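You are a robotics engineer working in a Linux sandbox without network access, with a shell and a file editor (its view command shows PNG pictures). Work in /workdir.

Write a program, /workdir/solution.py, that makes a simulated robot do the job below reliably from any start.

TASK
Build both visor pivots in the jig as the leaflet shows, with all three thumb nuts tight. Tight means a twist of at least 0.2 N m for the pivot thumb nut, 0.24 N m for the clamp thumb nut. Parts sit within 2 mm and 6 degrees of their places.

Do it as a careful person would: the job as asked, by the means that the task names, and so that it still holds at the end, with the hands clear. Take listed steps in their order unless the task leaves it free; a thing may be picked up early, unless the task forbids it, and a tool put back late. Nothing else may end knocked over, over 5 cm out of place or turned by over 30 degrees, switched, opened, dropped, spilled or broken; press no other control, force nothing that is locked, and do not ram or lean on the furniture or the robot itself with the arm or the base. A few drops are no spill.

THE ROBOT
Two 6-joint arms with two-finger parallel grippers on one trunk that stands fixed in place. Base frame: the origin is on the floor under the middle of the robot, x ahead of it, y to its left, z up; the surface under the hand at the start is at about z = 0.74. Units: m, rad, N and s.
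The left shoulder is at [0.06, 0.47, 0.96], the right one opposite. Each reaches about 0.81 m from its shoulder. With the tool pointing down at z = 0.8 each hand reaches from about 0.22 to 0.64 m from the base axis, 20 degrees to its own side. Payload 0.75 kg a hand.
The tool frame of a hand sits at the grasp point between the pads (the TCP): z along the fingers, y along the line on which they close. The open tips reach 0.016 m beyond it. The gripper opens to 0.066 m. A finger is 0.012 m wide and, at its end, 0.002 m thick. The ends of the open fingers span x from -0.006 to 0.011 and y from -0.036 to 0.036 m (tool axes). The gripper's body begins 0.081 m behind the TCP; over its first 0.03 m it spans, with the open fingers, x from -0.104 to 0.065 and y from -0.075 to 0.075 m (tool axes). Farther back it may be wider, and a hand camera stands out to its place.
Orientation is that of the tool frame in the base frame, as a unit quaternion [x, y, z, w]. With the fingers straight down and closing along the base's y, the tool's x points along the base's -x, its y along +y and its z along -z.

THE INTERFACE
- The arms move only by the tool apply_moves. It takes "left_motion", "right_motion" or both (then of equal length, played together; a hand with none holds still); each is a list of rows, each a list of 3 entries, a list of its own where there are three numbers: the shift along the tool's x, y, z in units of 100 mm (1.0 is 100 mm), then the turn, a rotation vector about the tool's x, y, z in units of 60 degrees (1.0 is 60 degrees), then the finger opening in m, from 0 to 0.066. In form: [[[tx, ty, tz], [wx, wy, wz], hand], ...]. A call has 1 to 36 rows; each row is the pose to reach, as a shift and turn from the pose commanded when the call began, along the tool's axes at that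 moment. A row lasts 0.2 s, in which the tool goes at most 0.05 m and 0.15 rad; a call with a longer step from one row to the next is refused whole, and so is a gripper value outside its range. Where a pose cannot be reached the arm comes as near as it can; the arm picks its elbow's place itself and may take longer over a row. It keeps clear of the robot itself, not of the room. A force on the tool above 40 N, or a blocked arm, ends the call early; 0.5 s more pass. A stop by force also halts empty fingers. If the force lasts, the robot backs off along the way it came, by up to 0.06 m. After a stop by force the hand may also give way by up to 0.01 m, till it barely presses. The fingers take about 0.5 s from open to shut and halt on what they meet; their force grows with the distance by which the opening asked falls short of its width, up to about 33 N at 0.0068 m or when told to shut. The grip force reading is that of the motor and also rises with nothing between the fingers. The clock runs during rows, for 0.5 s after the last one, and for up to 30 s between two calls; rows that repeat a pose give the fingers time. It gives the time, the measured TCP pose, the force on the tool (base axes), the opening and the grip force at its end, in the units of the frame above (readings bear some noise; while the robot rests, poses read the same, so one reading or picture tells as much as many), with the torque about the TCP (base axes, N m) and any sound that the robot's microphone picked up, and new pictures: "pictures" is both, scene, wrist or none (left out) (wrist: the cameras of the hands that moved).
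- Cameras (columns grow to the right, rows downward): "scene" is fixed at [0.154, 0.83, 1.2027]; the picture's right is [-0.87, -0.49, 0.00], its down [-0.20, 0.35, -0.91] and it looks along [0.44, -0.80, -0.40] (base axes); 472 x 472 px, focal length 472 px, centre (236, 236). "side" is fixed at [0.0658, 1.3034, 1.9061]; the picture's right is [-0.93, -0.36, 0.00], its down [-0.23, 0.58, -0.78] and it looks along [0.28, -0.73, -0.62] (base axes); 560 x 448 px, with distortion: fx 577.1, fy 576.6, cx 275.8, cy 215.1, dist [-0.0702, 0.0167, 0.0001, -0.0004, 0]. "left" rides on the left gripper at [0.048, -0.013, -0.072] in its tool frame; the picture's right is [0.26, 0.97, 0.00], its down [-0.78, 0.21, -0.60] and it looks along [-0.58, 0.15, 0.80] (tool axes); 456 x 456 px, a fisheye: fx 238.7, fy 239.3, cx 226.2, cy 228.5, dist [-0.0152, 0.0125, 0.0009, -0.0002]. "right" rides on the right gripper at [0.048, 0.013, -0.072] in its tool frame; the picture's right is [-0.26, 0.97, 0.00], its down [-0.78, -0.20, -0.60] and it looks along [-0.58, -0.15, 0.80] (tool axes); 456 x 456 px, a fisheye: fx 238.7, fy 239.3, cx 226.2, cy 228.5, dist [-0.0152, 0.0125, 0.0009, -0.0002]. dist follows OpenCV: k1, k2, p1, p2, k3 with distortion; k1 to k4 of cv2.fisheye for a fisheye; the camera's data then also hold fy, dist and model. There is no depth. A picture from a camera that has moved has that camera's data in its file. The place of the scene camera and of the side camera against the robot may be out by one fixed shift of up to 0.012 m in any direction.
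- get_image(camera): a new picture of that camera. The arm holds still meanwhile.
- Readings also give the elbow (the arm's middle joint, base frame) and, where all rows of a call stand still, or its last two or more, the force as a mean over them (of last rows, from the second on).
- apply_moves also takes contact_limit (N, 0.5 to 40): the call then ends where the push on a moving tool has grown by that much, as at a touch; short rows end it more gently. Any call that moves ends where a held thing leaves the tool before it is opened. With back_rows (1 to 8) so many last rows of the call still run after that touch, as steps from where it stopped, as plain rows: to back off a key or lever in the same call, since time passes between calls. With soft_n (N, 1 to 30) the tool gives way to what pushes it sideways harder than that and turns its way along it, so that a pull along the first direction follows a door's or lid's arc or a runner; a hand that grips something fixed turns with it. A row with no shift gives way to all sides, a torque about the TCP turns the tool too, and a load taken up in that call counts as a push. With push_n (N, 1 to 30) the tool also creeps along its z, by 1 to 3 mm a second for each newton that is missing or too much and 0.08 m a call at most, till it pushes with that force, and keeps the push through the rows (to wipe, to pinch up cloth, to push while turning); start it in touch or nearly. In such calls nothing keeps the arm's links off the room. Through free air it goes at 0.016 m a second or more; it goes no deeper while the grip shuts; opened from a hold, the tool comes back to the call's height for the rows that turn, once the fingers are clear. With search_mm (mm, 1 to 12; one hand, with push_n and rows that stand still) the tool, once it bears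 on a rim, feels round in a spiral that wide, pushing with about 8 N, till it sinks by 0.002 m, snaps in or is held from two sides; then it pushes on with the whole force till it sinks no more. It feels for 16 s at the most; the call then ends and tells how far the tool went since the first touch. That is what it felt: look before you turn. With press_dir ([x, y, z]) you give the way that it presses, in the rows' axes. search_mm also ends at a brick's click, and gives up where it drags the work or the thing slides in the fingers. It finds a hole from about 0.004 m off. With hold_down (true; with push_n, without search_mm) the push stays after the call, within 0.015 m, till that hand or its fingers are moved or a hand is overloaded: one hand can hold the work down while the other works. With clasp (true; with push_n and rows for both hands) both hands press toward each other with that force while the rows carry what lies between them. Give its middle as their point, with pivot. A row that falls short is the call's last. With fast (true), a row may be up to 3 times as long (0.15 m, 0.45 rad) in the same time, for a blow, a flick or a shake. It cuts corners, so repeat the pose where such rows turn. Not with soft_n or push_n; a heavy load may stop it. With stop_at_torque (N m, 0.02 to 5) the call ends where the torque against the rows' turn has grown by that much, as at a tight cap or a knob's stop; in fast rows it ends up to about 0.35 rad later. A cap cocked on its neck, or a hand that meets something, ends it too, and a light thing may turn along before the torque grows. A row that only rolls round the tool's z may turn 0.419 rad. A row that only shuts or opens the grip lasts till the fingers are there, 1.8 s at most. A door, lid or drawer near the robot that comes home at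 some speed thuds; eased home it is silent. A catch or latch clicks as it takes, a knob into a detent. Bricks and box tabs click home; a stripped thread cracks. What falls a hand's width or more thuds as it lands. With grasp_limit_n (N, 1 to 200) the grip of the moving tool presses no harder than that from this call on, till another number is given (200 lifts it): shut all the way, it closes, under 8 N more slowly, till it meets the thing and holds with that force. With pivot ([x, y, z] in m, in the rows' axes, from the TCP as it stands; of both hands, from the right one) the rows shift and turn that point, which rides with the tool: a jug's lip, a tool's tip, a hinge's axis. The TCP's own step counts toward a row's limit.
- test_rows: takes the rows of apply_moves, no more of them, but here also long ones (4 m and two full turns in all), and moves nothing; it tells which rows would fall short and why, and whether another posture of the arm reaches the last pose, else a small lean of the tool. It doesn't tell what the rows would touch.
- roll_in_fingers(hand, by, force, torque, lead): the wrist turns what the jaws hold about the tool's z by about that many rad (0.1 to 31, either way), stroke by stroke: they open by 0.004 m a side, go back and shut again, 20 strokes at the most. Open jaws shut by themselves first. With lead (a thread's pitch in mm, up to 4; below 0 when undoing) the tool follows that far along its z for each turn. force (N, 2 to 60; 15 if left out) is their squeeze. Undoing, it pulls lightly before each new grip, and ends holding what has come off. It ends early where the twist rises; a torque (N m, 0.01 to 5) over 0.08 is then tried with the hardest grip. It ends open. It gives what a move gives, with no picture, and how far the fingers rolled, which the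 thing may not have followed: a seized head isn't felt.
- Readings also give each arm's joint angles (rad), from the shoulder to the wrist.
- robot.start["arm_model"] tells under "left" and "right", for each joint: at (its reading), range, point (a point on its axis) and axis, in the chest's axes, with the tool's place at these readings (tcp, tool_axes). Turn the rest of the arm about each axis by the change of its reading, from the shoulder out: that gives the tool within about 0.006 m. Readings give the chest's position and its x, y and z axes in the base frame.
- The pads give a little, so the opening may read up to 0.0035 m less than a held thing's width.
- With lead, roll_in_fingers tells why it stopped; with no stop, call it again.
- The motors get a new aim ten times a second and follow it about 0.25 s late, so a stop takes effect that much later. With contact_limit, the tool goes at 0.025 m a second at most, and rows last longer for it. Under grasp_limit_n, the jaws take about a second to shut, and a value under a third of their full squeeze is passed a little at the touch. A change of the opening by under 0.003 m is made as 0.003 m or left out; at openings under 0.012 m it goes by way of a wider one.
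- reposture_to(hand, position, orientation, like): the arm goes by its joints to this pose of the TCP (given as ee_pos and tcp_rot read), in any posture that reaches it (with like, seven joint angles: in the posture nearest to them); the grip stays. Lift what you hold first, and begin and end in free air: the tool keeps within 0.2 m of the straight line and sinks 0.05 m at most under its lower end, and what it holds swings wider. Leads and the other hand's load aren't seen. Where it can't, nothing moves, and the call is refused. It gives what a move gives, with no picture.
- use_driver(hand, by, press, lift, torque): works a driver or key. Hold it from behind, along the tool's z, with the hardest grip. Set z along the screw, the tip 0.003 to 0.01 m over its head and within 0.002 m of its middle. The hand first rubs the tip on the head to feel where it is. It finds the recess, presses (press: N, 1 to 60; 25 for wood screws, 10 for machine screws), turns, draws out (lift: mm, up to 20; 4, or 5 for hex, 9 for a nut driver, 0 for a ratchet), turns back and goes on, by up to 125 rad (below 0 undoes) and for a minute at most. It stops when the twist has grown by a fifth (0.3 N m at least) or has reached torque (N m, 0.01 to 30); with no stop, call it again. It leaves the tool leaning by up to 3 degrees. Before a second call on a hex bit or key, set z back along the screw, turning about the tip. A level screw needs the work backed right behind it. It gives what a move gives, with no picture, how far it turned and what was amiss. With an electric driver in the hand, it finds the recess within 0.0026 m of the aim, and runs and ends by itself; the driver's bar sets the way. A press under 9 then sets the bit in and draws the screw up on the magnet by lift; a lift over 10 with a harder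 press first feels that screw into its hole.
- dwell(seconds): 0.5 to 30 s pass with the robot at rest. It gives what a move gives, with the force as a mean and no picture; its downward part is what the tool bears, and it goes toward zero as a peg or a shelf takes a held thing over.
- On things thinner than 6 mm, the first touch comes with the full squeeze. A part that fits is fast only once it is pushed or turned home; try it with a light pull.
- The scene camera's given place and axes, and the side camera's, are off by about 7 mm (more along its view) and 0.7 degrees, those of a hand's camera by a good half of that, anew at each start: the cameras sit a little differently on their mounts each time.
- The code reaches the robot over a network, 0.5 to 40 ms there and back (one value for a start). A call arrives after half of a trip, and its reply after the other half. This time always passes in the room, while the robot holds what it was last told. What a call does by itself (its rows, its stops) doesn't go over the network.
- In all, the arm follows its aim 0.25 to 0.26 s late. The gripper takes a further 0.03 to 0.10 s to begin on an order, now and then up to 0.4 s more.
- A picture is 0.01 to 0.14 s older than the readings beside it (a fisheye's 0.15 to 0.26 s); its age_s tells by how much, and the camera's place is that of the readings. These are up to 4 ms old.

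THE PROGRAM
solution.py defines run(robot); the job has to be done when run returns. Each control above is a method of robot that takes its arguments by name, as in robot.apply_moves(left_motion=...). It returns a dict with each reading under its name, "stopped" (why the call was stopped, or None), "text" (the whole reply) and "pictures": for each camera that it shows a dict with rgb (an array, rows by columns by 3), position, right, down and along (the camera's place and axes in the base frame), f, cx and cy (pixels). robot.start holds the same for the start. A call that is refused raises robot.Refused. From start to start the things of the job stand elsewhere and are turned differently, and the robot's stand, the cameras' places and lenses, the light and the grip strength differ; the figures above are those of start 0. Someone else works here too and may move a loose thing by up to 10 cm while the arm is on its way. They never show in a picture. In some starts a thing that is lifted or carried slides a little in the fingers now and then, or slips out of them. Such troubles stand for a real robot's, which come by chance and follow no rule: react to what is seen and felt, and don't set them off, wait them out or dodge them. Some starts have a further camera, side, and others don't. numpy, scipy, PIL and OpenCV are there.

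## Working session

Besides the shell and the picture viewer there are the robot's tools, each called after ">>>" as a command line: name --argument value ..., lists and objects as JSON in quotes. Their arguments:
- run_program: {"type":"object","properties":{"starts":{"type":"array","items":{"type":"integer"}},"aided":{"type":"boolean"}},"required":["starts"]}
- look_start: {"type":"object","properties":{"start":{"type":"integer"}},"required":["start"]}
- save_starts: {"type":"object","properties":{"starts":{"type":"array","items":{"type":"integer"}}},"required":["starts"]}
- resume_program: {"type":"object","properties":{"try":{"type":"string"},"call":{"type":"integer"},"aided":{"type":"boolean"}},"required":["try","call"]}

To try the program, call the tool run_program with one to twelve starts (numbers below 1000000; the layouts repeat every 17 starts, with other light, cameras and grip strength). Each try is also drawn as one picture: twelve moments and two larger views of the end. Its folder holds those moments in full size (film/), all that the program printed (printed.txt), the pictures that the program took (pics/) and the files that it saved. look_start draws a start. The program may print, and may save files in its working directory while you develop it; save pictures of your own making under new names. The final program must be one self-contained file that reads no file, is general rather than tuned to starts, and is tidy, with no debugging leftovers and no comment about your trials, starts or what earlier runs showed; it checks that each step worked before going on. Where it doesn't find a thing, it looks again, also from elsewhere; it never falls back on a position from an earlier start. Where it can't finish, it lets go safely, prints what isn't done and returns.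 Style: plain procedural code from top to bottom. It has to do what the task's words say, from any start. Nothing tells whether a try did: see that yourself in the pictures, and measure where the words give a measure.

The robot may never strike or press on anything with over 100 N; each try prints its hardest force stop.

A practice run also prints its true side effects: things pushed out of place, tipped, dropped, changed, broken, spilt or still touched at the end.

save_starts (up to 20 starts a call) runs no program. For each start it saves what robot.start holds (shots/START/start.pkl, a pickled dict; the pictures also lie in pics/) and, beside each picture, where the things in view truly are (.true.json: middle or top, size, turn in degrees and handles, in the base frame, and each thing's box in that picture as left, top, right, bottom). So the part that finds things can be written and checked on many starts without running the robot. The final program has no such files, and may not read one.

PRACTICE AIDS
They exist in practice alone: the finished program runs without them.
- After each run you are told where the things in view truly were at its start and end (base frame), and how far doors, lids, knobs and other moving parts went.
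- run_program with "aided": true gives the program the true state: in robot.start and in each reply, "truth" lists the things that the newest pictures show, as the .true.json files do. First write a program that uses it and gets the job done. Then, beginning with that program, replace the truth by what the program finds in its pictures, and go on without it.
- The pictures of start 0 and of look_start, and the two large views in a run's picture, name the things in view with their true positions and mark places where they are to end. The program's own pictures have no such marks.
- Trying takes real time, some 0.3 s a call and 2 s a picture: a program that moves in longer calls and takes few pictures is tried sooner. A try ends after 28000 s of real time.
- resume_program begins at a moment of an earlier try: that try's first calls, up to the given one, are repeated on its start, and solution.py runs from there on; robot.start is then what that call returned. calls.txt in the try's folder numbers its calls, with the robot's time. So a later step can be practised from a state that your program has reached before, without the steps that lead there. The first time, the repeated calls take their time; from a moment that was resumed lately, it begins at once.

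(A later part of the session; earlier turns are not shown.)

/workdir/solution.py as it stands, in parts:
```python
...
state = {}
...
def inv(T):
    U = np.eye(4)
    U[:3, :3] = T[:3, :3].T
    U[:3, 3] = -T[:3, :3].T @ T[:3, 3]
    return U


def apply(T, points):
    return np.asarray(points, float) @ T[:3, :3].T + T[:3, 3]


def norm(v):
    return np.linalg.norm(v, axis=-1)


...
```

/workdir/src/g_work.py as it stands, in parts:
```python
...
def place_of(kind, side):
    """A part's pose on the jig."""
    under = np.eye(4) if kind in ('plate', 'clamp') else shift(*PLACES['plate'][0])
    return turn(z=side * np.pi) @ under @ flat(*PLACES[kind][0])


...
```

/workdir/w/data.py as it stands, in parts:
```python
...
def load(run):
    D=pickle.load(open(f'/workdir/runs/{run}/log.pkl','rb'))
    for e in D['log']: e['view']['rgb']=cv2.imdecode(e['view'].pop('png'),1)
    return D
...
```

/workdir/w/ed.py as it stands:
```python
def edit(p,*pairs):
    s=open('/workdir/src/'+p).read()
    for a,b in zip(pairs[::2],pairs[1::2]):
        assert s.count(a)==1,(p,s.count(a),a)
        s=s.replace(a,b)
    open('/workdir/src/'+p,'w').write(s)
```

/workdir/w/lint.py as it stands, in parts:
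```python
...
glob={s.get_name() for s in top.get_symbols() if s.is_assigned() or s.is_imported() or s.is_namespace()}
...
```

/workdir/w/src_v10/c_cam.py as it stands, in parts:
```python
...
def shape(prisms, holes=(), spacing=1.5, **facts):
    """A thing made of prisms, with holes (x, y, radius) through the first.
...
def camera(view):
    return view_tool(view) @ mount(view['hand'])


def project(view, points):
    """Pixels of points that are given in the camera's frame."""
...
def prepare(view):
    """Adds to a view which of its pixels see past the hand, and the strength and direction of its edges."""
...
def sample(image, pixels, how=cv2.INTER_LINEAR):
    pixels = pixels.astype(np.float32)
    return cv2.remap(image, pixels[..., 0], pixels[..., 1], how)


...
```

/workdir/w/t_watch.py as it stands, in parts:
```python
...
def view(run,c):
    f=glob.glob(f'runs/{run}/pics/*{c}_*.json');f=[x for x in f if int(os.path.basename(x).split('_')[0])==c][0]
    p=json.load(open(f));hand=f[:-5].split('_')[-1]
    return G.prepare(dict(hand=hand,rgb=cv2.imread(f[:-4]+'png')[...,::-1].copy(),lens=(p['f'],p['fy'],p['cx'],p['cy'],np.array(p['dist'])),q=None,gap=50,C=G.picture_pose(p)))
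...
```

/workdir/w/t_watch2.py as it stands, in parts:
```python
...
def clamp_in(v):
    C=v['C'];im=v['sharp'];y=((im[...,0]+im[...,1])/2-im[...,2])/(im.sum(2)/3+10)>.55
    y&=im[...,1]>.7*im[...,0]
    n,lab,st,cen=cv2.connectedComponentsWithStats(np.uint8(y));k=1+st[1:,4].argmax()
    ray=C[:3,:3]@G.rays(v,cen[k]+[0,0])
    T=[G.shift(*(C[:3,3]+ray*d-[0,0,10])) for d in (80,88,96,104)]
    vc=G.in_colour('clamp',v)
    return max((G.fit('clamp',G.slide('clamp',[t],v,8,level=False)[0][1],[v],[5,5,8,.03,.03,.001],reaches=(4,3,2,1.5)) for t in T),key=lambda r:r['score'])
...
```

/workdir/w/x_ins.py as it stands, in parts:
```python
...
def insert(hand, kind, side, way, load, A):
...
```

```bash
cd /workdir; ls; wc -l solution.py src/*.py; cat w/t_watch2.py
```

```text
build.py
pics
runs
shots
solution.py
src
start0
w
  2175 solution.py
    74 src/a_head.py
   348 src/b_arm.py
   342 src/c_cam.py
   236 src/d_find.py
    48 src/dev.py
   148 src/e_part.py
   333 src/f_grip.py
   760 src/g_work.py
  4464 total
import sys;sys.path.insert(0,'/workdir/w')
from t_watch import *
def clamp_in(v):
    C=v['C'];im=v['sharp'];y=((im[...,0]+im[...,1])/2-im[...,2])/(im.sum(2)/3+10)>.55
    y&=im[...,1]>.7*im[...,0]
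    n,lab,st,cen=cv2.connectedComponentsWithStats(np.uint8(y));k=1+st[1:,4].argmax()
    ray=C[:3,:3]@G.rays(v,cen[k]+[0,0])
    T=[G.shift(*(C[:3,3]+ray*d-[0,0,10])) for d in (80,88,96,104)]
    vc=G.in_colour('clamp',v)
    return max((G.fit('clamp',G.slide('clamp',[t],v,8,level=False)[0][1],[v],[5,5,8,.03,.03,.001],reaches=(4,3,2,1.5)) for t in T),key=lambda r:r['score'])
for s in map(int,sys.argv[1:]):
    run='036_start%d'%s
    P={int(os.path.basename(f).split('_')[0]):np.array(json.load(open(f))['position']) for f in glob.glob(f'runs/{run}/pics/*t.json')};o=[]
    for c in sorted(c for c in P if c+2 in P and c+1 not in P and G.norm(P[c]-P[c+2])<.003 and P[c][2]<.87):
        b,af=view(run,c),view(run,c+2);r=clamp_in(af);b['C']=af['C']
        G.state['things']['jig']=r['pose']@G.inv(G.place_of('clamp',0));raw=np.degrees(G.knurl_turn(b,af))
        u=G.project(af,G.apply(G.inv(af['C'])@r['pose'],[[0,0,16]]))[0]
        yy,xx=np.mgrid[:456,:456];d=np.hypot(xx-u[0],yy-u[1]);mask=np.uint8((d>62)&(d<130)&af['free'])
        W=np.eye(2,3,dtype=np.float32)
        try: _,W=cv2.findTransformECC(af['sharp'].mean(2),b['sharp'].mean(2),W,cv2.MOTION_EUCLIDEAN,(3,40,1e-5),mask,3)
        except cv2.error: pass
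        b2=dict(b,sharp=cv2.warpAffine(b['sharp'],W,(456,456),flags=cv2.INTER_CUBIC|cv2.WARP_INVERSE_MAP))
        o.append('%.2f/%.2f(%.1f)'%(raw,np.degrees(G.knurl_turn(b2,af)),G.norm(W@np.r_[u,1]-u))+('?' if r['score']<.55 else ''))
    print(s,*o,flush=True)
```

```bash
cd /workdir; grep -n "def " src/g_work.py; sed -n '/^def knurl_turn/,/^def check_clamp/p' src/g_work.py
```

```text
21:def place_of(kind, side):
27:def is_built(kind, side):
31:def steps_left():
35:def fitting_point(kind, side):
39:def fitters(kind, side):
45:def see_work(view, radius=14):
67:def overview(hand, x, y, lean):
72:def find_jig(views):
96:def as_complex(points):
100:def look_up(image, places):
104:def cost_of_stands(at, yaw, spare):
115:def hemming(at, yaw, part):
121:def tolls_of(at, yaw, own):
134:def moves_from(at, yaw, own):
137:    def index(places, yaws):
164:def next_move(parts):
181:def swung(end, angle):
186:def push_path(hand, end, angle):
199:def look_at_jig(hand, goal):
206:def push_jig(hand, end, angle):
224:def pull_jig(hand, d):
251:def place_jig(parts):
265:def make_room(part):
278:def plan_fitting(part, side, pose):
298:def aim(hand, kind, side, way, offset):
307:def error_of(hand, kind, side):
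312:def see_both(hand):
323:def caught(hand):
335:def find_pin(hand, kind, side, way, level, hole, vigour):
338:    def miss():
341:    def borne():
378:def fit_part(hand, kind, side, way):
400:def on_its_pin(kind, side, view, height=0.0):
415:def sits(kind, seen):
420:def tighten(hand, twist):
438:def over_stud(hand, kind, side, height):
444:def reach_round(hand, kind, side, height, angle):
456:def screw_down(hand, kind, side, height):
481:def knurl_turn(before, after):
490:def clamp_holds(hand):
515:def unscrew_clamp(hand, stroke_end):
527:def secure_clamp(hand):
534:def check_clamp():
551:def finish(hand, kind, side, height):
569:def hover_over(kind, side, ways=()):
571:    def effort(hand, G):
589:def square_pawl(side):
611:def check_pivot(side):
619:def make_sure_of(kind, side):
626:def found_in_place(kind, side):
638:def survey():
652:def jig_views(hand, jig):
670:def take_stock():
691:def fetch(kind, side):
711:def do_step(kind, side, after_mishap):
726:def run(robot):
def knurl_turn(before, after):
    """The angle by which the 24 teeth of the clamp nut have turned between two views from one place."""
    angles = np.radians(np.arange(360))
    rim = [np.c_[r * np.cos(angles), r * np.sin(angles), np.full(360, 16)] for r in (14.4, 15, 15.6, 16.2)]
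    pixels = project(before, apply(inv(camera(before)) @ state['things']['jig'] @ place_of('clamp', 0), rim))
    first, second = (np.fft.fft(sample(prepare(view)['sharp'], pixels), axis=1)[:, 20:29] for view in (before, after))
    return np.angle((first * second.conj()).sum()) / 24


def clamp_holds(hand):
    """Rests the open fingers on the jig, either side of the clamp nut, and watches whether the nut turns back."""
    rests = [state['things']['jig'] @ flat(0, 0, DECK + TIP, yaw + aside) @ DOWN @ shift(-4)
             for aside in (0, 0.4, -0.4) for yaw in (0, np.pi)]
    rest = next((T for T in rests if reachable(hand, T, REACH - 4)), None)
    if rest is None:
        raise Trouble('the %s hand does not reach the middle of the jig' % hand)
    let_go(hand, 50)
    move(hand, rest @ shift(z=-45))
    if not settle_at(hand, rest @ shift(z=-5), 2.5):
        raise Trouble('the %s hand does not get down beside the clamp nut' % hand)
    press_down(hand, 7, 3)
    call('dwell', seconds=2)
    before = take_view(hand)
    call('dwell', seconds=8)
    after = take_view(hand)
    see_work(after)
    keep('watch', before, jig=state['things']['jig'], built=list(state['built']))  #D
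    keep('watch', after, jig=state['things']['jig'], built=list(state['built']))  #D
    note('   WATCH %.2f' % np.degrees(knurl_turn(before, after)), 'Fz', push_of(hand), pose_gap(rest, tool(hand))[:3])  #D
    report('clamp', 0)  #D
    draw_back(hand, 24)
    return abs(knurl_turn(before, after)) < 0.006


def unscrew_clamp(hand, stroke_end):
    """Runs the clamp nut up its stud till it lies loose on top of the thread. Gives its height then."""
    height = 0.0
    for stroke in range(8):
        height = min(7.5, reach_round(hand, 'clamp', 0, height, 2.7) + 1.1)
        set_fingers(hand, 0, rest=0, grasp_limit_n=16 if stroke else 200)
        bear(hand, [over_stud(hand, 'clamp', 0, height)], None)
        roll(hand, stroke_end)
        note('    unscrewed', round(height, 1), round(gap_of(hand), 1))  #D
    return height


def secure_clamp(hand):
    """A clamp nut that feels tight may yet work loose. It is then undone and run on afresh from another angle."""
    while state['seatings'] < 14 and not clamp_holds(hand):
        state['seatings'] += 1
        screw_down(hand, 'clamp', 0, unscrew_clamp(hand, -2.7 + 0.02 * ((state['seatings'] - 1) % 3)))


def check_clamp():
```

```bash
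cd /workdir; export OMP_NUM_THREADS=1 OPENBLAS_NUM_THREADS=1; (timeout 200 python w/t_watch2.py 136 140 143 129 111 113 > w/tw_a.txt 2>&1 &) ; timeout 200 python w/t_watch2.py 116 121 122 124 125 135 > w/tw_b.txt 2>&1; sleep 5; cat w/tw_a.txt w/tw_b.txt; cat w/t_watch.py; sed -n '/^def prepare/,/^def /p' src/c_cam.py; sed -n '/^def sample/,/^def /p' src/c_cam.py
```

```text
136 3.38/3.21(0.2) 1.76/1.70(0.2) 2.35/2.27(0.2) 2.25/2.18(0.1) 3.48/3.47(0.0) 1.30/1.38(0.1) 1.56/1.65(0.2) 2.71/2.72(0.1) 2.52/2.55(0.1) 3.91/3.85(0.2) 0.37/0.06(0.4) 4.22/4.21(0.0) 0.94/0.86(0.1) 0.31/0.11(0.3) 0.90/0.71(1.1)?
140 2.73/2.62(0.1) 1.66/1.64(0.1) 2.13/2.12(0.1) 2.81/2.77(0.0) 3.27/3.24(0.0) 0.05/0.01(0.1)
143 2.33/2.32(0.2) 1.94/1.92(0.1) 1.89/1.84(0.0) 1.74/1.68(0.1) 0.03/0.04(0.1) -0.54/0.12(0.9)?
129 6.24/6.16(0.1) 2.71/2.59(0.0) 3.36/3.36(0.1) 3.41/3.40(0.0) 4.29/4.20(0.0) 0.24/0.19(0.0) 0.33/0.10(1.6)? 0.12/-0.03(1.2)
111 1.13/1.12(0.0) 1.23/1.23(0.1) 1.31/1.25(0.1) 1.05/1.04(0.1) 0.00/-0.02(0.1) 0.03/-1.03(1.3)? -0.19/-0.48(0.6)
113 -0.01/0.15(1.1)? 1.76/1.77(0.1) 3.86/3.82(0.1) 0.76/0.82(0.1) 2.54/2.47(0.9) 5.56/5.42(0.1) 2.45/2.39(0.1) 2.22/2.28(0.2) 1.42/1.35(0.1) 3.33/3.32(0.1) 2.45/2.48(0.1) 0.01/0.07(0.1) 0.57/-0.46(1.5)? -0.36/0.07(0.7)? 0.02/0.03(0.2)
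116 0.45/-0.20(2.2)? 4.26/4.15(0.2) 1.03/1.12(0.4)? 1.29/1.30(0.1) 2.08/2.05(0.6) 2.00/1.81(0.8) 0.68/0.65(0.1) 0.02/0.08(0.1)
121 0.28/-0.06(1.5) 0.56/0.29(0.8) 0.53/0.13(0.5) 2.36/2.39(0.1) -2.39/-0.57(2.0)?
122 2.38/2.62(0.7) 4.74/4.83(0.1) 6.45/6.38(0.1) 5.04/5.12(0.1) 2.37/2.43(0.2) 6.84/6.88(0.2) 4.21/4.17(0.0) 5.53/5.59(0.1) 4.79/4.80(0.0) 1.78/1.79(0.1) 5.12/5.15(0.0) 5.92/6.02(0.2) 4.16/4.52(0.9) -0.63/-0.96(1.1)?
124 -0.31/0.22(0.8)? 5.06/4.98(0.1) 5.25/5.16(0.1) 3.15/3.13(0.1) 0.92/0.81(0.1) 1.18/1.17(0.1) 1.31/1.28(0.1) 2.71/2.49(0.2) 3.91/3.84(0.1) 1.29/1.04(0.4) 1.46/1.46(0.0) 1.52/1.48(0.1) 0.83/0.79(0.1) 0.02/0.02(0.0)
125 6.03/5.91(0.2) 0.02/-0.08(0.1) 0.08/0.72(6.4)? 4.67/-2.04(2.7)? -0.80/-0.16(0.8)?
135 -0.03/0.00(0.1) 0.56/0.12(2.5)?
import sys,json,os,time;sys.path.insert(0,'/workdir/w')
from data import *
g=lib('/workdir/w/final_v10.py');G=type('G',(),g)
D=load('034_start119');restore(g,D)
g['camera']=lambda v:v['C']
END={136:(358,-40,97),140:(366,-61,110),143:(367,0,125),129:(389,134,175),111:(458,120,55),113:(422,205,2),116:(406,175,120),121:(479,204,24),122:(396,155,175),124:(367,-58,96),125:(397,40,90),135:(399,31,91)}
G.SHAPES['work']=G.joined([('jig',np.eye(4),0.3),('plate',G.place_of('plate',0),1),('plate',G.place_of('plate',1),1),('clamp',G.place_of('clamp',0),.5)])
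def view(run,c):
    f=glob.glob(f'runs/{run}/pics/*{c}_*.json');f=[x for x in f if int(os.path.basename(x).split('_')[0])==c][0]
    p=json.load(open(f));hand=f[:-5].split('_')[-1]
    return G.prepare(dict(hand=hand,rgb=cv2.imread(f[:-4]+'png')[...,::-1].copy(),lens=(p['f'],p['fy'],p['cx'],p['cy'],np.array(p['dist'])),q=None,gap=50,C=G.picture_pose(p)))
def find(v,J0):
    starts=[J0@G.shift(0,0,z)@G.turn(z=a) for z in (-10,0,10) for a in (-.06,0,.06)]
    st=[s for _,s in G.slide('work',starts,v,55,blur=3,level=False)[:4]]
    return max((G.fit('work',s,[v],[12,12,12,.05,.05,.05],reaches=(5,3,2,1.5)) for s in st),key=lambda r:r['score'])
if __name__=='__main__':
  for s in map(int,sys.argv[1:]):
    run='036_start%d'%s;x,y,a=END[s];J0=G.flat(x,y,740,np.radians(a))
    P={int(os.path.basename(f).split('_')[0]):np.array(json.load(open(f))['position']) for f in glob.glob(f'runs/{run}/pics/*t.json')};o=[]
    for c in sorted(c for c in P if c+2 in P and c+1 not in P and G.norm(P[c]-P[c+2])<.0012):
        b,af=view(run,c),view(run,c+2);r=find(af,J0);G.state['things']['jig']=r['pose'];b['C']=af['C']
        o.append('%d:%.2f(z%.0f)'%(c,np.degrees(G.knurl_turn(b,af)),G.apply(G.inv(r['pose']),af['C'][:3,3])[2]))
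    print(s,*o,flush=True)
def prepare(view):
    """Adds to a view which of its pixels see past the hand, and the strength and direction of its edges."""
    if 'free' in view:
        return view
    rows, columns = view['rgb'].shape[:2]
    pixels = np.stack(np.meshgrid(np.arange(0.5, columns, 2), np.arange(0.5, rows, 2)), -1)
    M = mount(view['hand'])
    far = apply(M, 200 * rays(view, pixels.reshape(-1, 2)))
    hidden = (far[:, 2] < M[2, 3] + 35) | (norm(pixels - view['lens'][2:4]).ravel() > 250)
    for side in (1, -1):
        for piece in FINGER:
            hidden |= blocked(solid((piece + [0, view['gap'] / 2, 0]) * [1, side, 1]), far, M[:3, 3])
    hidden = np.pad(hidden.reshape(pixels.shape[:2])[1:-1, 1:-1], 1, constant_values=True).astype(np.uint8)
    hidden = cv2.resize(hidden, (columns, rows), interpolation=cv2.INTER_NEAREST)
    view['free'] = cv2.dilate(hidden, cv2.getStructuringElement(cv2.MORPH_ELLIPSE, (7, 7))) == 0
    view['sharp'] = cv2.GaussianBlur(view['rgb'].astype(np.float32), (0, 0), 0.6)
    view['grain'] = edge_grain(view['sharp']) * view['free'][..., None]
    return view


def edge_grain(image):
def sample(image, pixels, how=cv2.INTER_LINEAR):
    pixels = pixels.astype(np.float32)
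    return cv2.remap(image, pixels[..., 0], pixels[..., 1], how)


def is_free(view, pixels):
```

```bash
cd /workdir; sed -n 415,760p src/g_work.py | grep -v '#D$'
```

```text
def sits(kind, seen):
    """Whether a part, as seen on its pin, is all the way down. A picture tells the height of a small one less well."""
    return seen is not None and seen[2, 3] < (2.5 if SHAPES[kind]['size'] > 25 else 5)


def tighten(hand, twist):
    """Turns a nut on with the hardest grip till the wrist's give shows this twist. Gives the most that it showed."""
    arm, most = arms[hand], 0.0
    renew_command(hand)
    set_fingers(hand, 0, grasp_limit_n=200)
    gap = gap_of(hand)
    for k in range(16):
        angle = arm['sense'] * command_of(hand)[5] + 0.05
        if roll(hand, angle)['stopped'] or gap_of(hand) < gap - 1.5:
            break
        felt = WRIST_STIFFNESS * (angle - arm['sense'] * read_joints(hand)[5])
        most = max(most, felt)
        if most >= twist or k > 3 and most < 0.15:
            break
    return most


def over_stud(hand, kind, side, height):
    """The tool's pose, turned as it is now, with its axis on a stud and the pads at a nut of this height."""
    point = apply(state['things']['jig'] @ place_of(kind, side), [0, 0, height + GRIPS[kind][1] + TIP])
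    return flat(*point, yaw_of(tool(hand) @ DOWN)) @ DOWN


def reach_round(hand, kind, side, height, angle):
    """Opens the hand, rolls it to an angle and brings it round a nut again. Gives the nut's height as then seen."""
    arms[hand]['opening'], arms[hand]['landings'] = GRIPS[kind][2] + 18, 2
    play(hand, [command_of(hand), lifted(hand, command_of(hand), 4)])
    roll(hand, angle)
    poise(hand, over_stud(hand, kind, side, height) @ shift(-3.5), 0, tolerance=1.3)
    view = take_view(hand)
    seen = on_its_pin(kind, side, view, height) if see_work(view) else None
    return max(0, height - 0.8 if seen is None else seen[2, 3])


def screw_down(hand, kind, side, height):
    """Runs a nut down its stud with a light grip, stroke by stroke, and then tightens it.
    The wrist's friction is part of the twist that it shows, so that has to pass the twist that is asked."""
    heights, twists, snug = [], [], False
    for _ in range(24):
        height = reach_round(hand, kind, side, height, -2.7)
        heights.append(height)
        if snug:
            twists.append(tighten(hand, TWISTS[kind] + 0.18))
            snug = twists[-1] > 0.15
        else:
            set_fingers(hand, 0, rest=0, grasp_limit_n=16)
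            if gap_of(hand) < GRIPS[kind][2] - 8:
                raise Trouble('the %s is not on its stud' % kind)
            stalled = len(heights) < 2 or 2.5 < height > heights[-2] - 0.3
            bear(hand, [over_stud(hand, kind, side, height - 1)], 0 if stalled else None)
            stopped = roll(hand, 2.7, stop_at_torque=0.1 if height < 2.5 else 0.2)['stopped']
            snug = stopped and height < 2.5 or max(heights[-2:]) < 1
        bear(hand, [tool(hand)], None)
        if twists and max(twists) >= TWISTS[kind] + max(0.08, 0.21 - 0.03 * sum(twist > 0.15 for twist in twists)):
            return
    raise Trouble('the %s does not come tight' % kind)


def knurl_turn(before, after):
    """The angle by which the 24 teeth of the clamp nut have turned between two views from one place."""
    angles = np.radians(np.arange(360))
    rim = [np.c_[r * np.cos(angles), r * np.sin(angles), np.full(360, 16)] for r in (14.4, 15, 15.6, 16.2)]
    pixels = project(before, apply(inv(camera(before)) @ state['things']['jig'] @ place_of('clamp', 0), rim))
    first, second = (np.fft.fft(sample(prepare(view)['sharp'], pixels), axis=1)[:, 20:29] for view in (before, after))
    return np.angle((first * second.conj()).sum()) / 24


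def clamp_holds(hand):
    """Rests the open fingers on the jig, either side of the clamp nut, and watches whether the nut turns back."""
    rests = [state['things']['jig'] @ flat(0, 0, DECK + TIP, yaw + aside) @ DOWN @ shift(-4)
             for aside in (0, 0.4, -0.4) for yaw in (0, np.pi)]
    rest = next((T for T in rests if reachable(hand, T, REACH - 4)), None)
    if rest is None:
        raise Trouble('the %s hand does not reach the middle of the jig' % hand)
    let_go(hand, 50)
    move(hand, rest @ shift(z=-45))
    if not settle_at(hand, rest @ shift(z=-5), 2.5):
        raise Trouble('the %s hand does not get down beside the clamp nut' % hand)
    press_down(hand, 7, 3)
    call('dwell', seconds=2)
    before = take_view(hand)
    call('dwell', seconds=8)
    after = take_view(hand)
    see_work(after)
    draw_back(hand, 24)
    return abs(knurl_turn(before, after)) < 0.006


def unscrew_clamp(hand, stroke_end):
    """Runs the clamp nut up its stud till it lies loose on top of the thread. Gives its height then."""
    height = 0.0
    for stroke in range(8):
        height = min(7.5, reach_round(hand, 'clamp', 0, height, 2.7) + 1.1)
        set_fingers(hand, 0, rest=0, grasp_limit_n=16 if stroke else 200)
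        bear(hand, [over_stud(hand, 'clamp', 0, height)], None)
        roll(hand, stroke_end)
    return height


def secure_clamp(hand):
    """A clamp nut that feels tight may yet work loose. It is then undone and run on afresh from another angle."""
    while state['seatings'] < 14 and not clamp_holds(hand):
        state['seatings'] += 1
        screw_down(hand, 'clamp', 0, unscrew_clamp(hand, -2.7 + 0.02 * ((state['seatings'] - 1) % 3)))


def check_clamp():
    """Tries the clamp nut once more between the finished pivots, since the work on the jig may have eased it."""
    hand, G, _ = hover_over('clamp', 0, (0.4, np.pi + 0.4))
    set_fingers(hand, 50, rest=0)
    if not settle_at(hand, state['things']['jig'] @ place_of('clamp', 0) @ G, 2.5):
        raise Trouble('the %s hand does not get to the clamp nut' % hand)
    angle = arms[hand]['sense'] * read_joints(hand)[5]
    for _ in range(8):
        twist = tighten(hand, TWISTS['clamp'] + 0.18)
        bear(hand, [tool(hand)], None)
        if twist > TWISTS['clamp'] + 0.15:
            return let_go(hand, 44)
        reach_round(hand, 'clamp', 0, 0, angle)
    raise Trouble('the clamp nut does not come tight')


def finish(hand, kind, side, height):
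    """Lets go of a fitted part, or first screws it down, and looks whether it sits in its place."""
    if kind in TWISTS:
        screw_down(hand, kind, side, height)
    if kind == 'clamp':
        secure_clamp(hand)
    let_go(hand, GRIPS[kind][2] + 9)
    arms[hand]['opening'] = OPEN
    view = look_from(hand, raised(hand, shift(*tool(hand)[:2, 0] * -10) @ tool(hand), tool(hand)[2, 3] + 5))
    state['built'].append((kind, place_of(kind, side)))
    seen = on_its_pin(kind, side, view) if see_work(view) else None
    if seen is None or kind not in TWISTS and not sits(kind, seen):
        state['built'].pop()
        raise Trouble('the %s does not sit in its place' % kind)
    state['mistaken'] = []


def hover_over(kind, side, ways=()):
    """Finds the work from above a part's place. Gives the hand, its grip on a part there, and the view."""
    def effort(hand, G):
        wound_up = arms[hand]['sense'] * posture(hand, place @ G)[5] > 2
        return norm(pose_gap(place @ G, tool(hand)) * [1, 1, 1, 40, 40, 40]) + 1000 * wound_up * (kind in TWISTS)

    place = state['things']['jig'] @ place_of(kind, side)
    grips = [(hand, grip_on(kind, spin)) for hand in HANDS for spin in ways or spins(kind)]
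    grips = [(hand, G) for hand, G in grips if reachable(hand, place @ G, REACH - 6)]
    if not grips:
        raise Trouble('no hand reaches the place of the %s' % kind)
    hand, G = min(grips, key=lambda grip: effort(*grip))
    use(hand)
    arms[hand]['opening'] = OPEN
    view = look_from(hand, place @ G @ shift(z=-38))
    if not see_work(view):
        raise Trouble('the jig is not where it was')
    return hand, G, view


def square_pawl(side):
    """A pawl is free to swing on its pin. Squares it between the pads where it has swung. Gives the last view of it."""
    for limit in (0.042, 0.06, 0.09, 0.1):
        hand, G, view = hover_over('pawl', side)
        seen = on_its_pin('pawl', side, view)
        if seen is None:
            make_sure_of('pawl', side)
        elif -0.038 < yaw_of(seen) < limit:
            return view
        else:
            goal = state['things']['jig'] @ place_of('pawl', side) @ shift(1.4, 0, 1.5) @ G
            set_fingers(hand, 19, rest=0)
            if settle_at(hand, shift(z=6) @ goal):
                move(hand, goal, pace=14, rest=1)
                set_fingers(hand, 0, grasp_limit_n=200)
                bear(hand, [tool(hand)], None)
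                let_go(hand, 19)
    raise Trouble('the pawl does not lie square on its pin')


def check_pivot(side):
    """Squares a pivot's pawl and sees that the small parts beside it are still on their pins."""
    view = square_pawl(side)
    missed = [kind for kind in ('buffer', 'catch') if is_built(kind, side) and on_its_pin(kind, side, view) is None]
    for kind in missed:
        make_sure_of(kind, side)


def make_sure_of(kind, side):
    """Looks for a fitted part from right above it, and strikes it from the work if it is gone."""
    if on_its_pin(kind, side, hover_over(kind, side)[2]) is None:
        state['built'] = [(other, T) for other, T in state['built'] if (other, T[0, 3] < 0) != (kind, side)]
        raise Trouble('the %s has come off its pin' % kind)


def found_in_place(kind, side):
    """After a mishap: looks whether the part sits on its pin all the same. Gives the hand and its height, or None."""
    hand, _, view = hover_over(kind, side)
    seen = on_its_pin(kind, side, view, 4 * (kind in TWISTS))
    if seen is None or not (seen[2, 3] < 9.5 if kind in TWISTS else sits(kind, seen)):
        return None
    state['loose'] = [part for part in state['loose'] if part['kind'] != kind or not is_over('jig', middle_of(part))]
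    return hand, seen[2, 3]


# ---------------------------------------------------------------- the job

def survey():
    """Views of the whole table, half of them by each hand; each time from other places."""
    views, aside = [], (0, 50, -40, 25)[state['surveys'] % 4]
    state['surveys'] += 1
    for hand, edge, inward in (('left', 560, -1), ('right', -460, 1)):
        use(hand)
        for x, lean, ys in ((300, 0, (0, 200, 400)), (425, 0, (480, 300, 100)), (545, 0.35, (0, 200, 400))):
            views += [overview(hand, x + abs(aside) / 3, edge + inward * (y + aside), lean) for y in ys]
        balance_colours(hand, [view for view in views if view['hand'] == hand])
    return views


def jig_views(hand, jig):
    """Views of the jig with the hand turned and leant in many ways."""
    use(hand)
    centre, views = apply(jig, [0, 0, DECK]), []
    out = centre - arms[hand]['shoulder']
    for spin, lean, tip, distance in ((0, 0, 0, 130), (-1.2, 0.5, 0.3, 100), (-2.4, 0.3, -0.3, 140),
                                      (0, 0.7, 0, 80), (1.2, 0.5, -0.35, 100), (2.4, 0.3, 0.3, 140)):
        for more in np.arange(0, 1, 0.05):
            T = shift(*centre) @ turn(z=np.arctan2(out[1], out[0])) @ turn(y=-lean - more) @ turn(x=tip) \
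                @ turn(z=spin) @ DOWN @ shift(-10, 0, -distance)
            if reachable(hand, T, REACH - 4):
                views.append(look_from(hand, T))
                break
    return views


def take_stock():
    """Finds the jig, the boards and all loose parts; the first time also the errors of the arms."""
    views = survey()
    if 'things' in state:
        find_jig(views)
        for hand, board in find_boards(fixture_map(views)).items():
            if norm((board - state['things'][hand])[:2, 3]) > 10:
                state['things'][hand] = board
    else:
        for hand in HANDS:
            find_mount(hand, [view for view in views if view['hand'] == hand])
        things = find_fixtures(fixture_map(views))
        all_views = views + jig_views('right', things['jig']) + jig_views('left', things['jig'])
        calibrate(all_views, things, (36, 10))
        things.update(find_boards(fixture_map(views)))
        calibrate(all_views, things, (10, 0))
        state['things'] = things
    state['loose'] = find_parts(views)


def fetch(kind, side):
    """Gets a part into a hand that can fit it, first moving it to a better spot if need be."""
    place, other = (apply(state['things']['jig'], fitting_point(kind, k)) for k in (side, 1 - side))
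    parts, takers = [part for part in state['loose'] if part['kind'] == kind], fitters(kind, side)
    if not parts:
        raise Trouble('no %s is to be seen' % kind)
    part = min(parts, key=lambda p: (not is_over('jig', middle_of(p)), nearer_hand(middle_of(p)) not in takers,
                                     (other - place)[1] * middle_of(p)[1]))
    for _ in range(7):
        examine(part)
        plan = plan_fitting(part, side, part['pose']) if part['flat'] else None
        if plan is None:
            lay_aside(part, side)
        elif take(plan[0], part, *plan[1:3]):
            return plan[0], plan[3]
        if not any(other is part for other in state['loose']):
            part = state['loose'][-1]
    raise Trouble('the %s cannot be taken' % kind)


def do_step(kind, side, after_mishap):
    if not state['built'] or not all(fitters(*job) for job in STEPS):
        place_jig([part for part in state['loose'] if on_bare_table(part)])
    fitted = found_in_place(kind, side) if after_mishap else None
    if fitted is None:
        for part in [part for part in state['loose'] if part['kind'] == kind and is_over('jig', middle_of(part))]:
            examine(part)
            lay_aside(part, side)
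        if kind in ('buffer', 'wheel', 'cover'):
            check_pivot(side)
        hand, way = fetch(kind, side)
        fitted = hand, fit_part(hand, kind, side, way)
    finish(fitted[0], kind, side, fitted[1])


def run(robot):
    state.update(robot=robot, reply=robot.start, built=[], loose=[], mistaken=[], surveys=0, seatings=0)
    for hand in HANDS:
        set_up_arm(hand, robot.start)
    faults = Trouble, robot.Refused, IndexError, ValueError, cv2.error      # the last three: nothing to fit in a view
    mishaps, unsure, checked = [], True, False
    while not checked and mishaps.count(steps_left()) < 6 and len(mishaps) < 18:
        try:
            if unsure:
                for hand in HANDS:
                    free_hand(hand)
                take_stock()
            unsure = False
            if steps_left():
                do_step(*steps_left()[0], steps_left() in mishaps)
            else:
                check_clamp()
                checked = True
        except faults as trouble:
            print('Mishap:', trouble)
            mishaps.append(steps_left())
            unsure = True
    for hand in HANDS:
        for action in (free_hand, park):
            try:
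                action(hand)
            except faults as trouble:
                print('Mishap:', trouble)
    left_over = ['%s %d' % (kind, side + 1) for kind, side in steps_left()]
    if checked:
        print('Both pivots are built and all three nuts are tight.')
    else:
        print('Not done: ' + ', '.join(left_over + ['the last check of the clamp nut']))
```

```bash
cd /workdir; export OMP_NUM_THREADS=1 OPENBLAS_NUM_THREADS=1
cat > w/e11.py <<'EOF'
import sys; sys.path.insert(0,'/workdir/w')
from ed import edit
edit('g_work.py',
'''def knurl_turn(before, after):
    """The angle by which the 24 teeth of the clamp nut have turned between two views from one place."""
    angles = np.radians(np.arange(360))
    rim = [np.c_[r * np.cos(angles), r * np.sin(angles), np.full(360, 16)] for r in (14.4, 15, 15.6, 16.2)]
    pixels = project(before, apply(inv(camera(before)) @ state['things']['jig'] @ place_of('clamp', 0), rim))
    first, second = (np.fft.fft(sample(prepare(view)['sharp'], pixels), axis=1)[:, 20:29] for view in (before, after))
    return np.angle((first * second.conj()).sum()) / 24
''',
'''def steadied(before, after, middle):
    """The earlier of two pictures, shifted so that what lies round this pixel matches the later one."""
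    first, second = (prepare(view)['sharp'] for view in (before, after))
    rows, columns = np.indices(first.shape[:2])
    ring = np.uint8((abs(np.hypot(columns - middle[0], rows - middle[1]) - 96) < 34) & after['free'])
    warp, rounds = np.eye(2, 3, dtype=np.float32), (cv2.TERM_CRITERIA_COUNT | cv2.TERM_CRITERIA_EPS, 40, 1e-5)
    try:
        warp = cv2.findTransformECC(second.mean(2), first.mean(2), warp, cv2.MOTION_EUCLIDEAN, rounds, ring, 3)[1]
    except cv2.error:
        return first
    return cv2.warpAffine(first, warp, first.shape[1::-1], flags=cv2.INTER_CUBIC | cv2.WARP_INVERSE_MAP)


def knurl_turn(before, after):
    """The angle by which the 24 teeth of the clamp nut have turned between two views from one place."""
    angles = np.radians(np.arange(360))
    rim = [np.c_[r * np.cos(angles), r * np.sin(angles), np.full(360, 16)] for r in (14.4, 15, 15.6, 16.2)]
    pixels = project(after, apply(inv(camera(after)) @ state['things']['jig'] @ place_of('clamp', 0), rim))
    pictures = steadied(before, after, pixels.mean((0, 1))), after['sharp']
    first, second = (np.fft.fft(sample(picture, pixels), axis=1)[:, 20:29] for picture in pictures)
    return np.angle((first * second.conj()).sum()) / 24
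''',
"return abs(knurl_turn(before, after)) < 0.006", "return abs(knurl_turn(before, after)) < 0.0035",
"while state['seatings'] < 14 and", "while state['seatings'] < 18 and")
EOF
python w/e11.py; cp solution.py w/keep_solution_v10.py; python build.py final; cp solution.py w/final_v11.py; python w/lint.py; awk 'length>120' solution.py | wc -l; diff w/final_v10.py solution.py
cat > w/t_watch3.py <<'EOF'
import sys;sys.path.insert(0,'/workdir/w')
src=open('/workdir/w/t_watch.py').read().replace('final_v10','final_v11').split("if __name__")[0]
exec(src)
exec(open('/workdir/w/t_watch2.py').read().split("for s in map")[0].replace('from t_watch import *',''))
for s in map(int,sys.argv[1:]):
    run='036_start%d'%s
    P={int(os.path.basename(f).split('_')[0]):np.array(json.load(open(f))['position']) for f in glob.glob(f'runs/{run}/pics/*t.json')};o=[]
    for c in sorted(c for c in P if c+2 in P and c+1 not in P and G.norm(P[c]-P[c+2])<.003 and P[c][2]<.87):
        b,af=view(run,c),view(run,c+2);r=clamp_in(af)
        if r['score']<.55: continue
        G.state['things']['jig']=r['pose']@G.inv(G.place_of('clamp',0));t=time.time()
        o.append('%.2f'%np.degrees(G.knurl_turn(b,af)))
    print(s,*o,'%.2fs'%(time.time()-t),flush=True)
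EOF
(timeout 200 python w/t_watch3.py 136 140 143 129 111 113 > w/tw_a.txt 2>&1 &) ; timeout 200 python w/t_watch3.py 116 121 122 124 125 135 > w/tw_b.txt 2>&1; sleep 4; cat w/tw_a.txt w/tw_b.txt; grep -n "def take_view" -A22 src/c_cam.py src/*.py | grep -v '#D' | head -40
```

```text
2189 lines
unused: ['BRASS', 'run']
long lines []
0
1911a1912,1924
> def steadied(before, after, middle):
>     """The earlier of two pictures, shifted so that what lies round this pixel matches the later one."""
>     first, second = (prepare(view)['sharp'] for view in (before, after))
>     rows, columns = np.indices(first.shape[:2])
>     ring = np.uint8((abs(np.hypot(columns - middle[0], rows - middle[1]) - 96) < 34) & after['free'])
>     warp, rounds = np.eye(2, 3, dtype=np.float32), (cv2.TERM_CRITERIA_COUNT | cv2.TERM_CRITERIA_EPS, 40, 1e-5)
>     try:
>         warp = cv2.findTransformECC(second.mean(2), first.mean(2), warp, cv2.MOTION_EUCLIDEAN, rounds, ring, 3)[1]
>     except cv2.error:
>         return first
>     return cv2.warpAffine(first, warp, first.shape[1::-1], flags=cv2.INTER_CUBIC | cv2.WARP_INVERSE_MAP)
> 
> 
1916,1917c1929,1931
<     pixels = project(before, apply(inv(camera(before)) @ state['things']['jig'] @ place_of('clamp', 0), rim))
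<     first, second = (np.fft.fft(sample(prepare(view)['sharp'], pixels), axis=1)[:, 20:29] for view in (before, after))
---
>     pixels = project(after, apply(inv(camera(after)) @ state['things']['jig'] @ place_of('clamp', 0), rim))
>     pictures = steadied(before, after, pixels.mean((0, 1))), after['sharp']
>     first, second = (np.fft.fft(sample(picture, pixels), axis=1)[:, 20:29] for picture in pictures)
1939c1953
<     return abs(knurl_turn(before, after)) < 0.006
---
>     return abs(knurl_turn(before, after)) < 0.0035
1955c1969
<     while state['seatings'] < 14 and not clamp_holds(hand):
---
>     while state['seatings'] < 18 and not clamp_holds(hand):
136 3.20 1.70 2.27 2.18 3.47 1.37 1.65 2.72 2.54 3.83 0.04 4.21 0.85 0.10 0.31s
140 2.63 1.61 2.12 2.77 3.25 0.01 0.05s
143 2.31 1.92 1.83 1.69 0.04 0.27s
129 6.16 2.60 3.37 3.41 4.21 0.20 -0.04 0.06s
111 1.12 1.23 1.26 1.05 -0.03 -0.49 0.06s
113 1.77 3.82 0.82 2.47 5.41 2.41 2.29 1.35 3.32 2.48 0.07 0.04 0.05s
116 4.12 1.29 2.01 1.79 0.65 0.08 0.05s
121 -0.07 0.33 0.15 2.37 0.32s
122 2.63 4.82 6.40 5.12 2.44 6.87 4.18 5.60 4.82 1.79 5.15 6.01 4.55 0.27s
124 4.97 5.16 3.14 0.81 1.17 1.29 2.50 3.84 1.05 1.46 1.47 0.79 0.02 0.04s
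125 5.90 -0.07 0.71s
135 0.01 0.26s
src/c_cam.py:157:def take_view(hand):
src/c_cam.py-158-    """The picture of this hand in the last reply, with all that is needed to place it."""
src/c_cam.py-159-    if state['reply']['stopped'] or hand not in (state['reply'].get('pictures') or ()):
src/c_cam.py-160-        set_fingers(hand, arms[hand]['opening'], pictures='wrist')
src/c_cam.py-161-    picture = state['reply']['pictures'][hand]
src/c_cam.py-162-    lens = picture['f'], picture.get('fy', picture['f']), picture['cx'], picture['cy'], np.array(picture['dist'])
src/c_cam.py-163-    return dict(hand=hand, rgb=np.array(picture['rgb']), lens=lens, q=read_joints(hand), gap=gap_of(hand))
src/c_cam.py-164-
src/c_cam.py-165-
src/c_cam.py-166-def look_from(hand, goal):
src/c_cam.py-167-    travel(hand, goal, rest=1, pictures='wrist')
src/c_cam.py-168-    return take_view(hand)
src/c_cam.py-169-
src/c_cam.py-170-
src/c_cam.py-171-def mount(hand, errors=None):
src/c_cam.py-172-    errors = arms[hand]['errors'] if errors is None else errors
src/c_cam.py-173-    return shift(*errors[6:9]) @ arms[hand]['mount'] @ turn(*errors[9:])
src/c_cam.py-174-
src/c_cam.py-175-
src/c_cam.py-176-def view_tool(view):
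src/c_cam.py-177-    """Where the tool was. A view without joint angles is taken in the tool's own frame."""
src/c_cam.py-178-    return np.eye(4) if view['q'] is None else forward(view['hand'], view['q'] + arms[view['hand']]['errors'][:6])
src/c_cam.py-179-
--
src/c_cam.py:157:def take_view(hand):
src/c_cam.py-158-    """The picture of this hand in the last reply, with all that is needed to place it."""
src/c_cam.py-159-    if state['reply']['stopped'] or hand not in (state['reply'].get('pictures') or ()):
src/c_cam.py-160-        set_fingers(hand, arms[hand]['opening'], pictures='wrist')
src/c_cam.py-161-    picture = state['reply']['pictures'][hand]
src/c_cam.py-162-    lens = picture['f'], picture.get('fy', picture['f']), picture['cx'], picture['cy'], np.array(picture['dist'])
src/c_cam.py-163-    return dict(hand=hand, rgb=np.array(picture['rgb']), lens=lens, q=read_joints(hand), gap=gap_of(hand))
src/c_cam.py-164-
src/c_cam.py-165-
src/c_cam.py-166-def look_from(hand, goal):
src/c_cam.py-167-    travel(hand, goal, rest=1, pictures='wrist')
src/c_cam.py-168-    return take_view(hand)
src/c_cam.py-169-
src/c_cam.py-170-
src/c_cam.py-171-def mount(hand, errors=None):
src/c_cam.py-172-    errors = arms[hand]['errors'] if errors is None else errors
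```

```bash
cd /workdir; cp -r src w/src_v11; cmp solution.py w/final_v11.py && python -c "import ast;ast.parse(open('solution.py').read());print('ok')"
```

```text
ok
```

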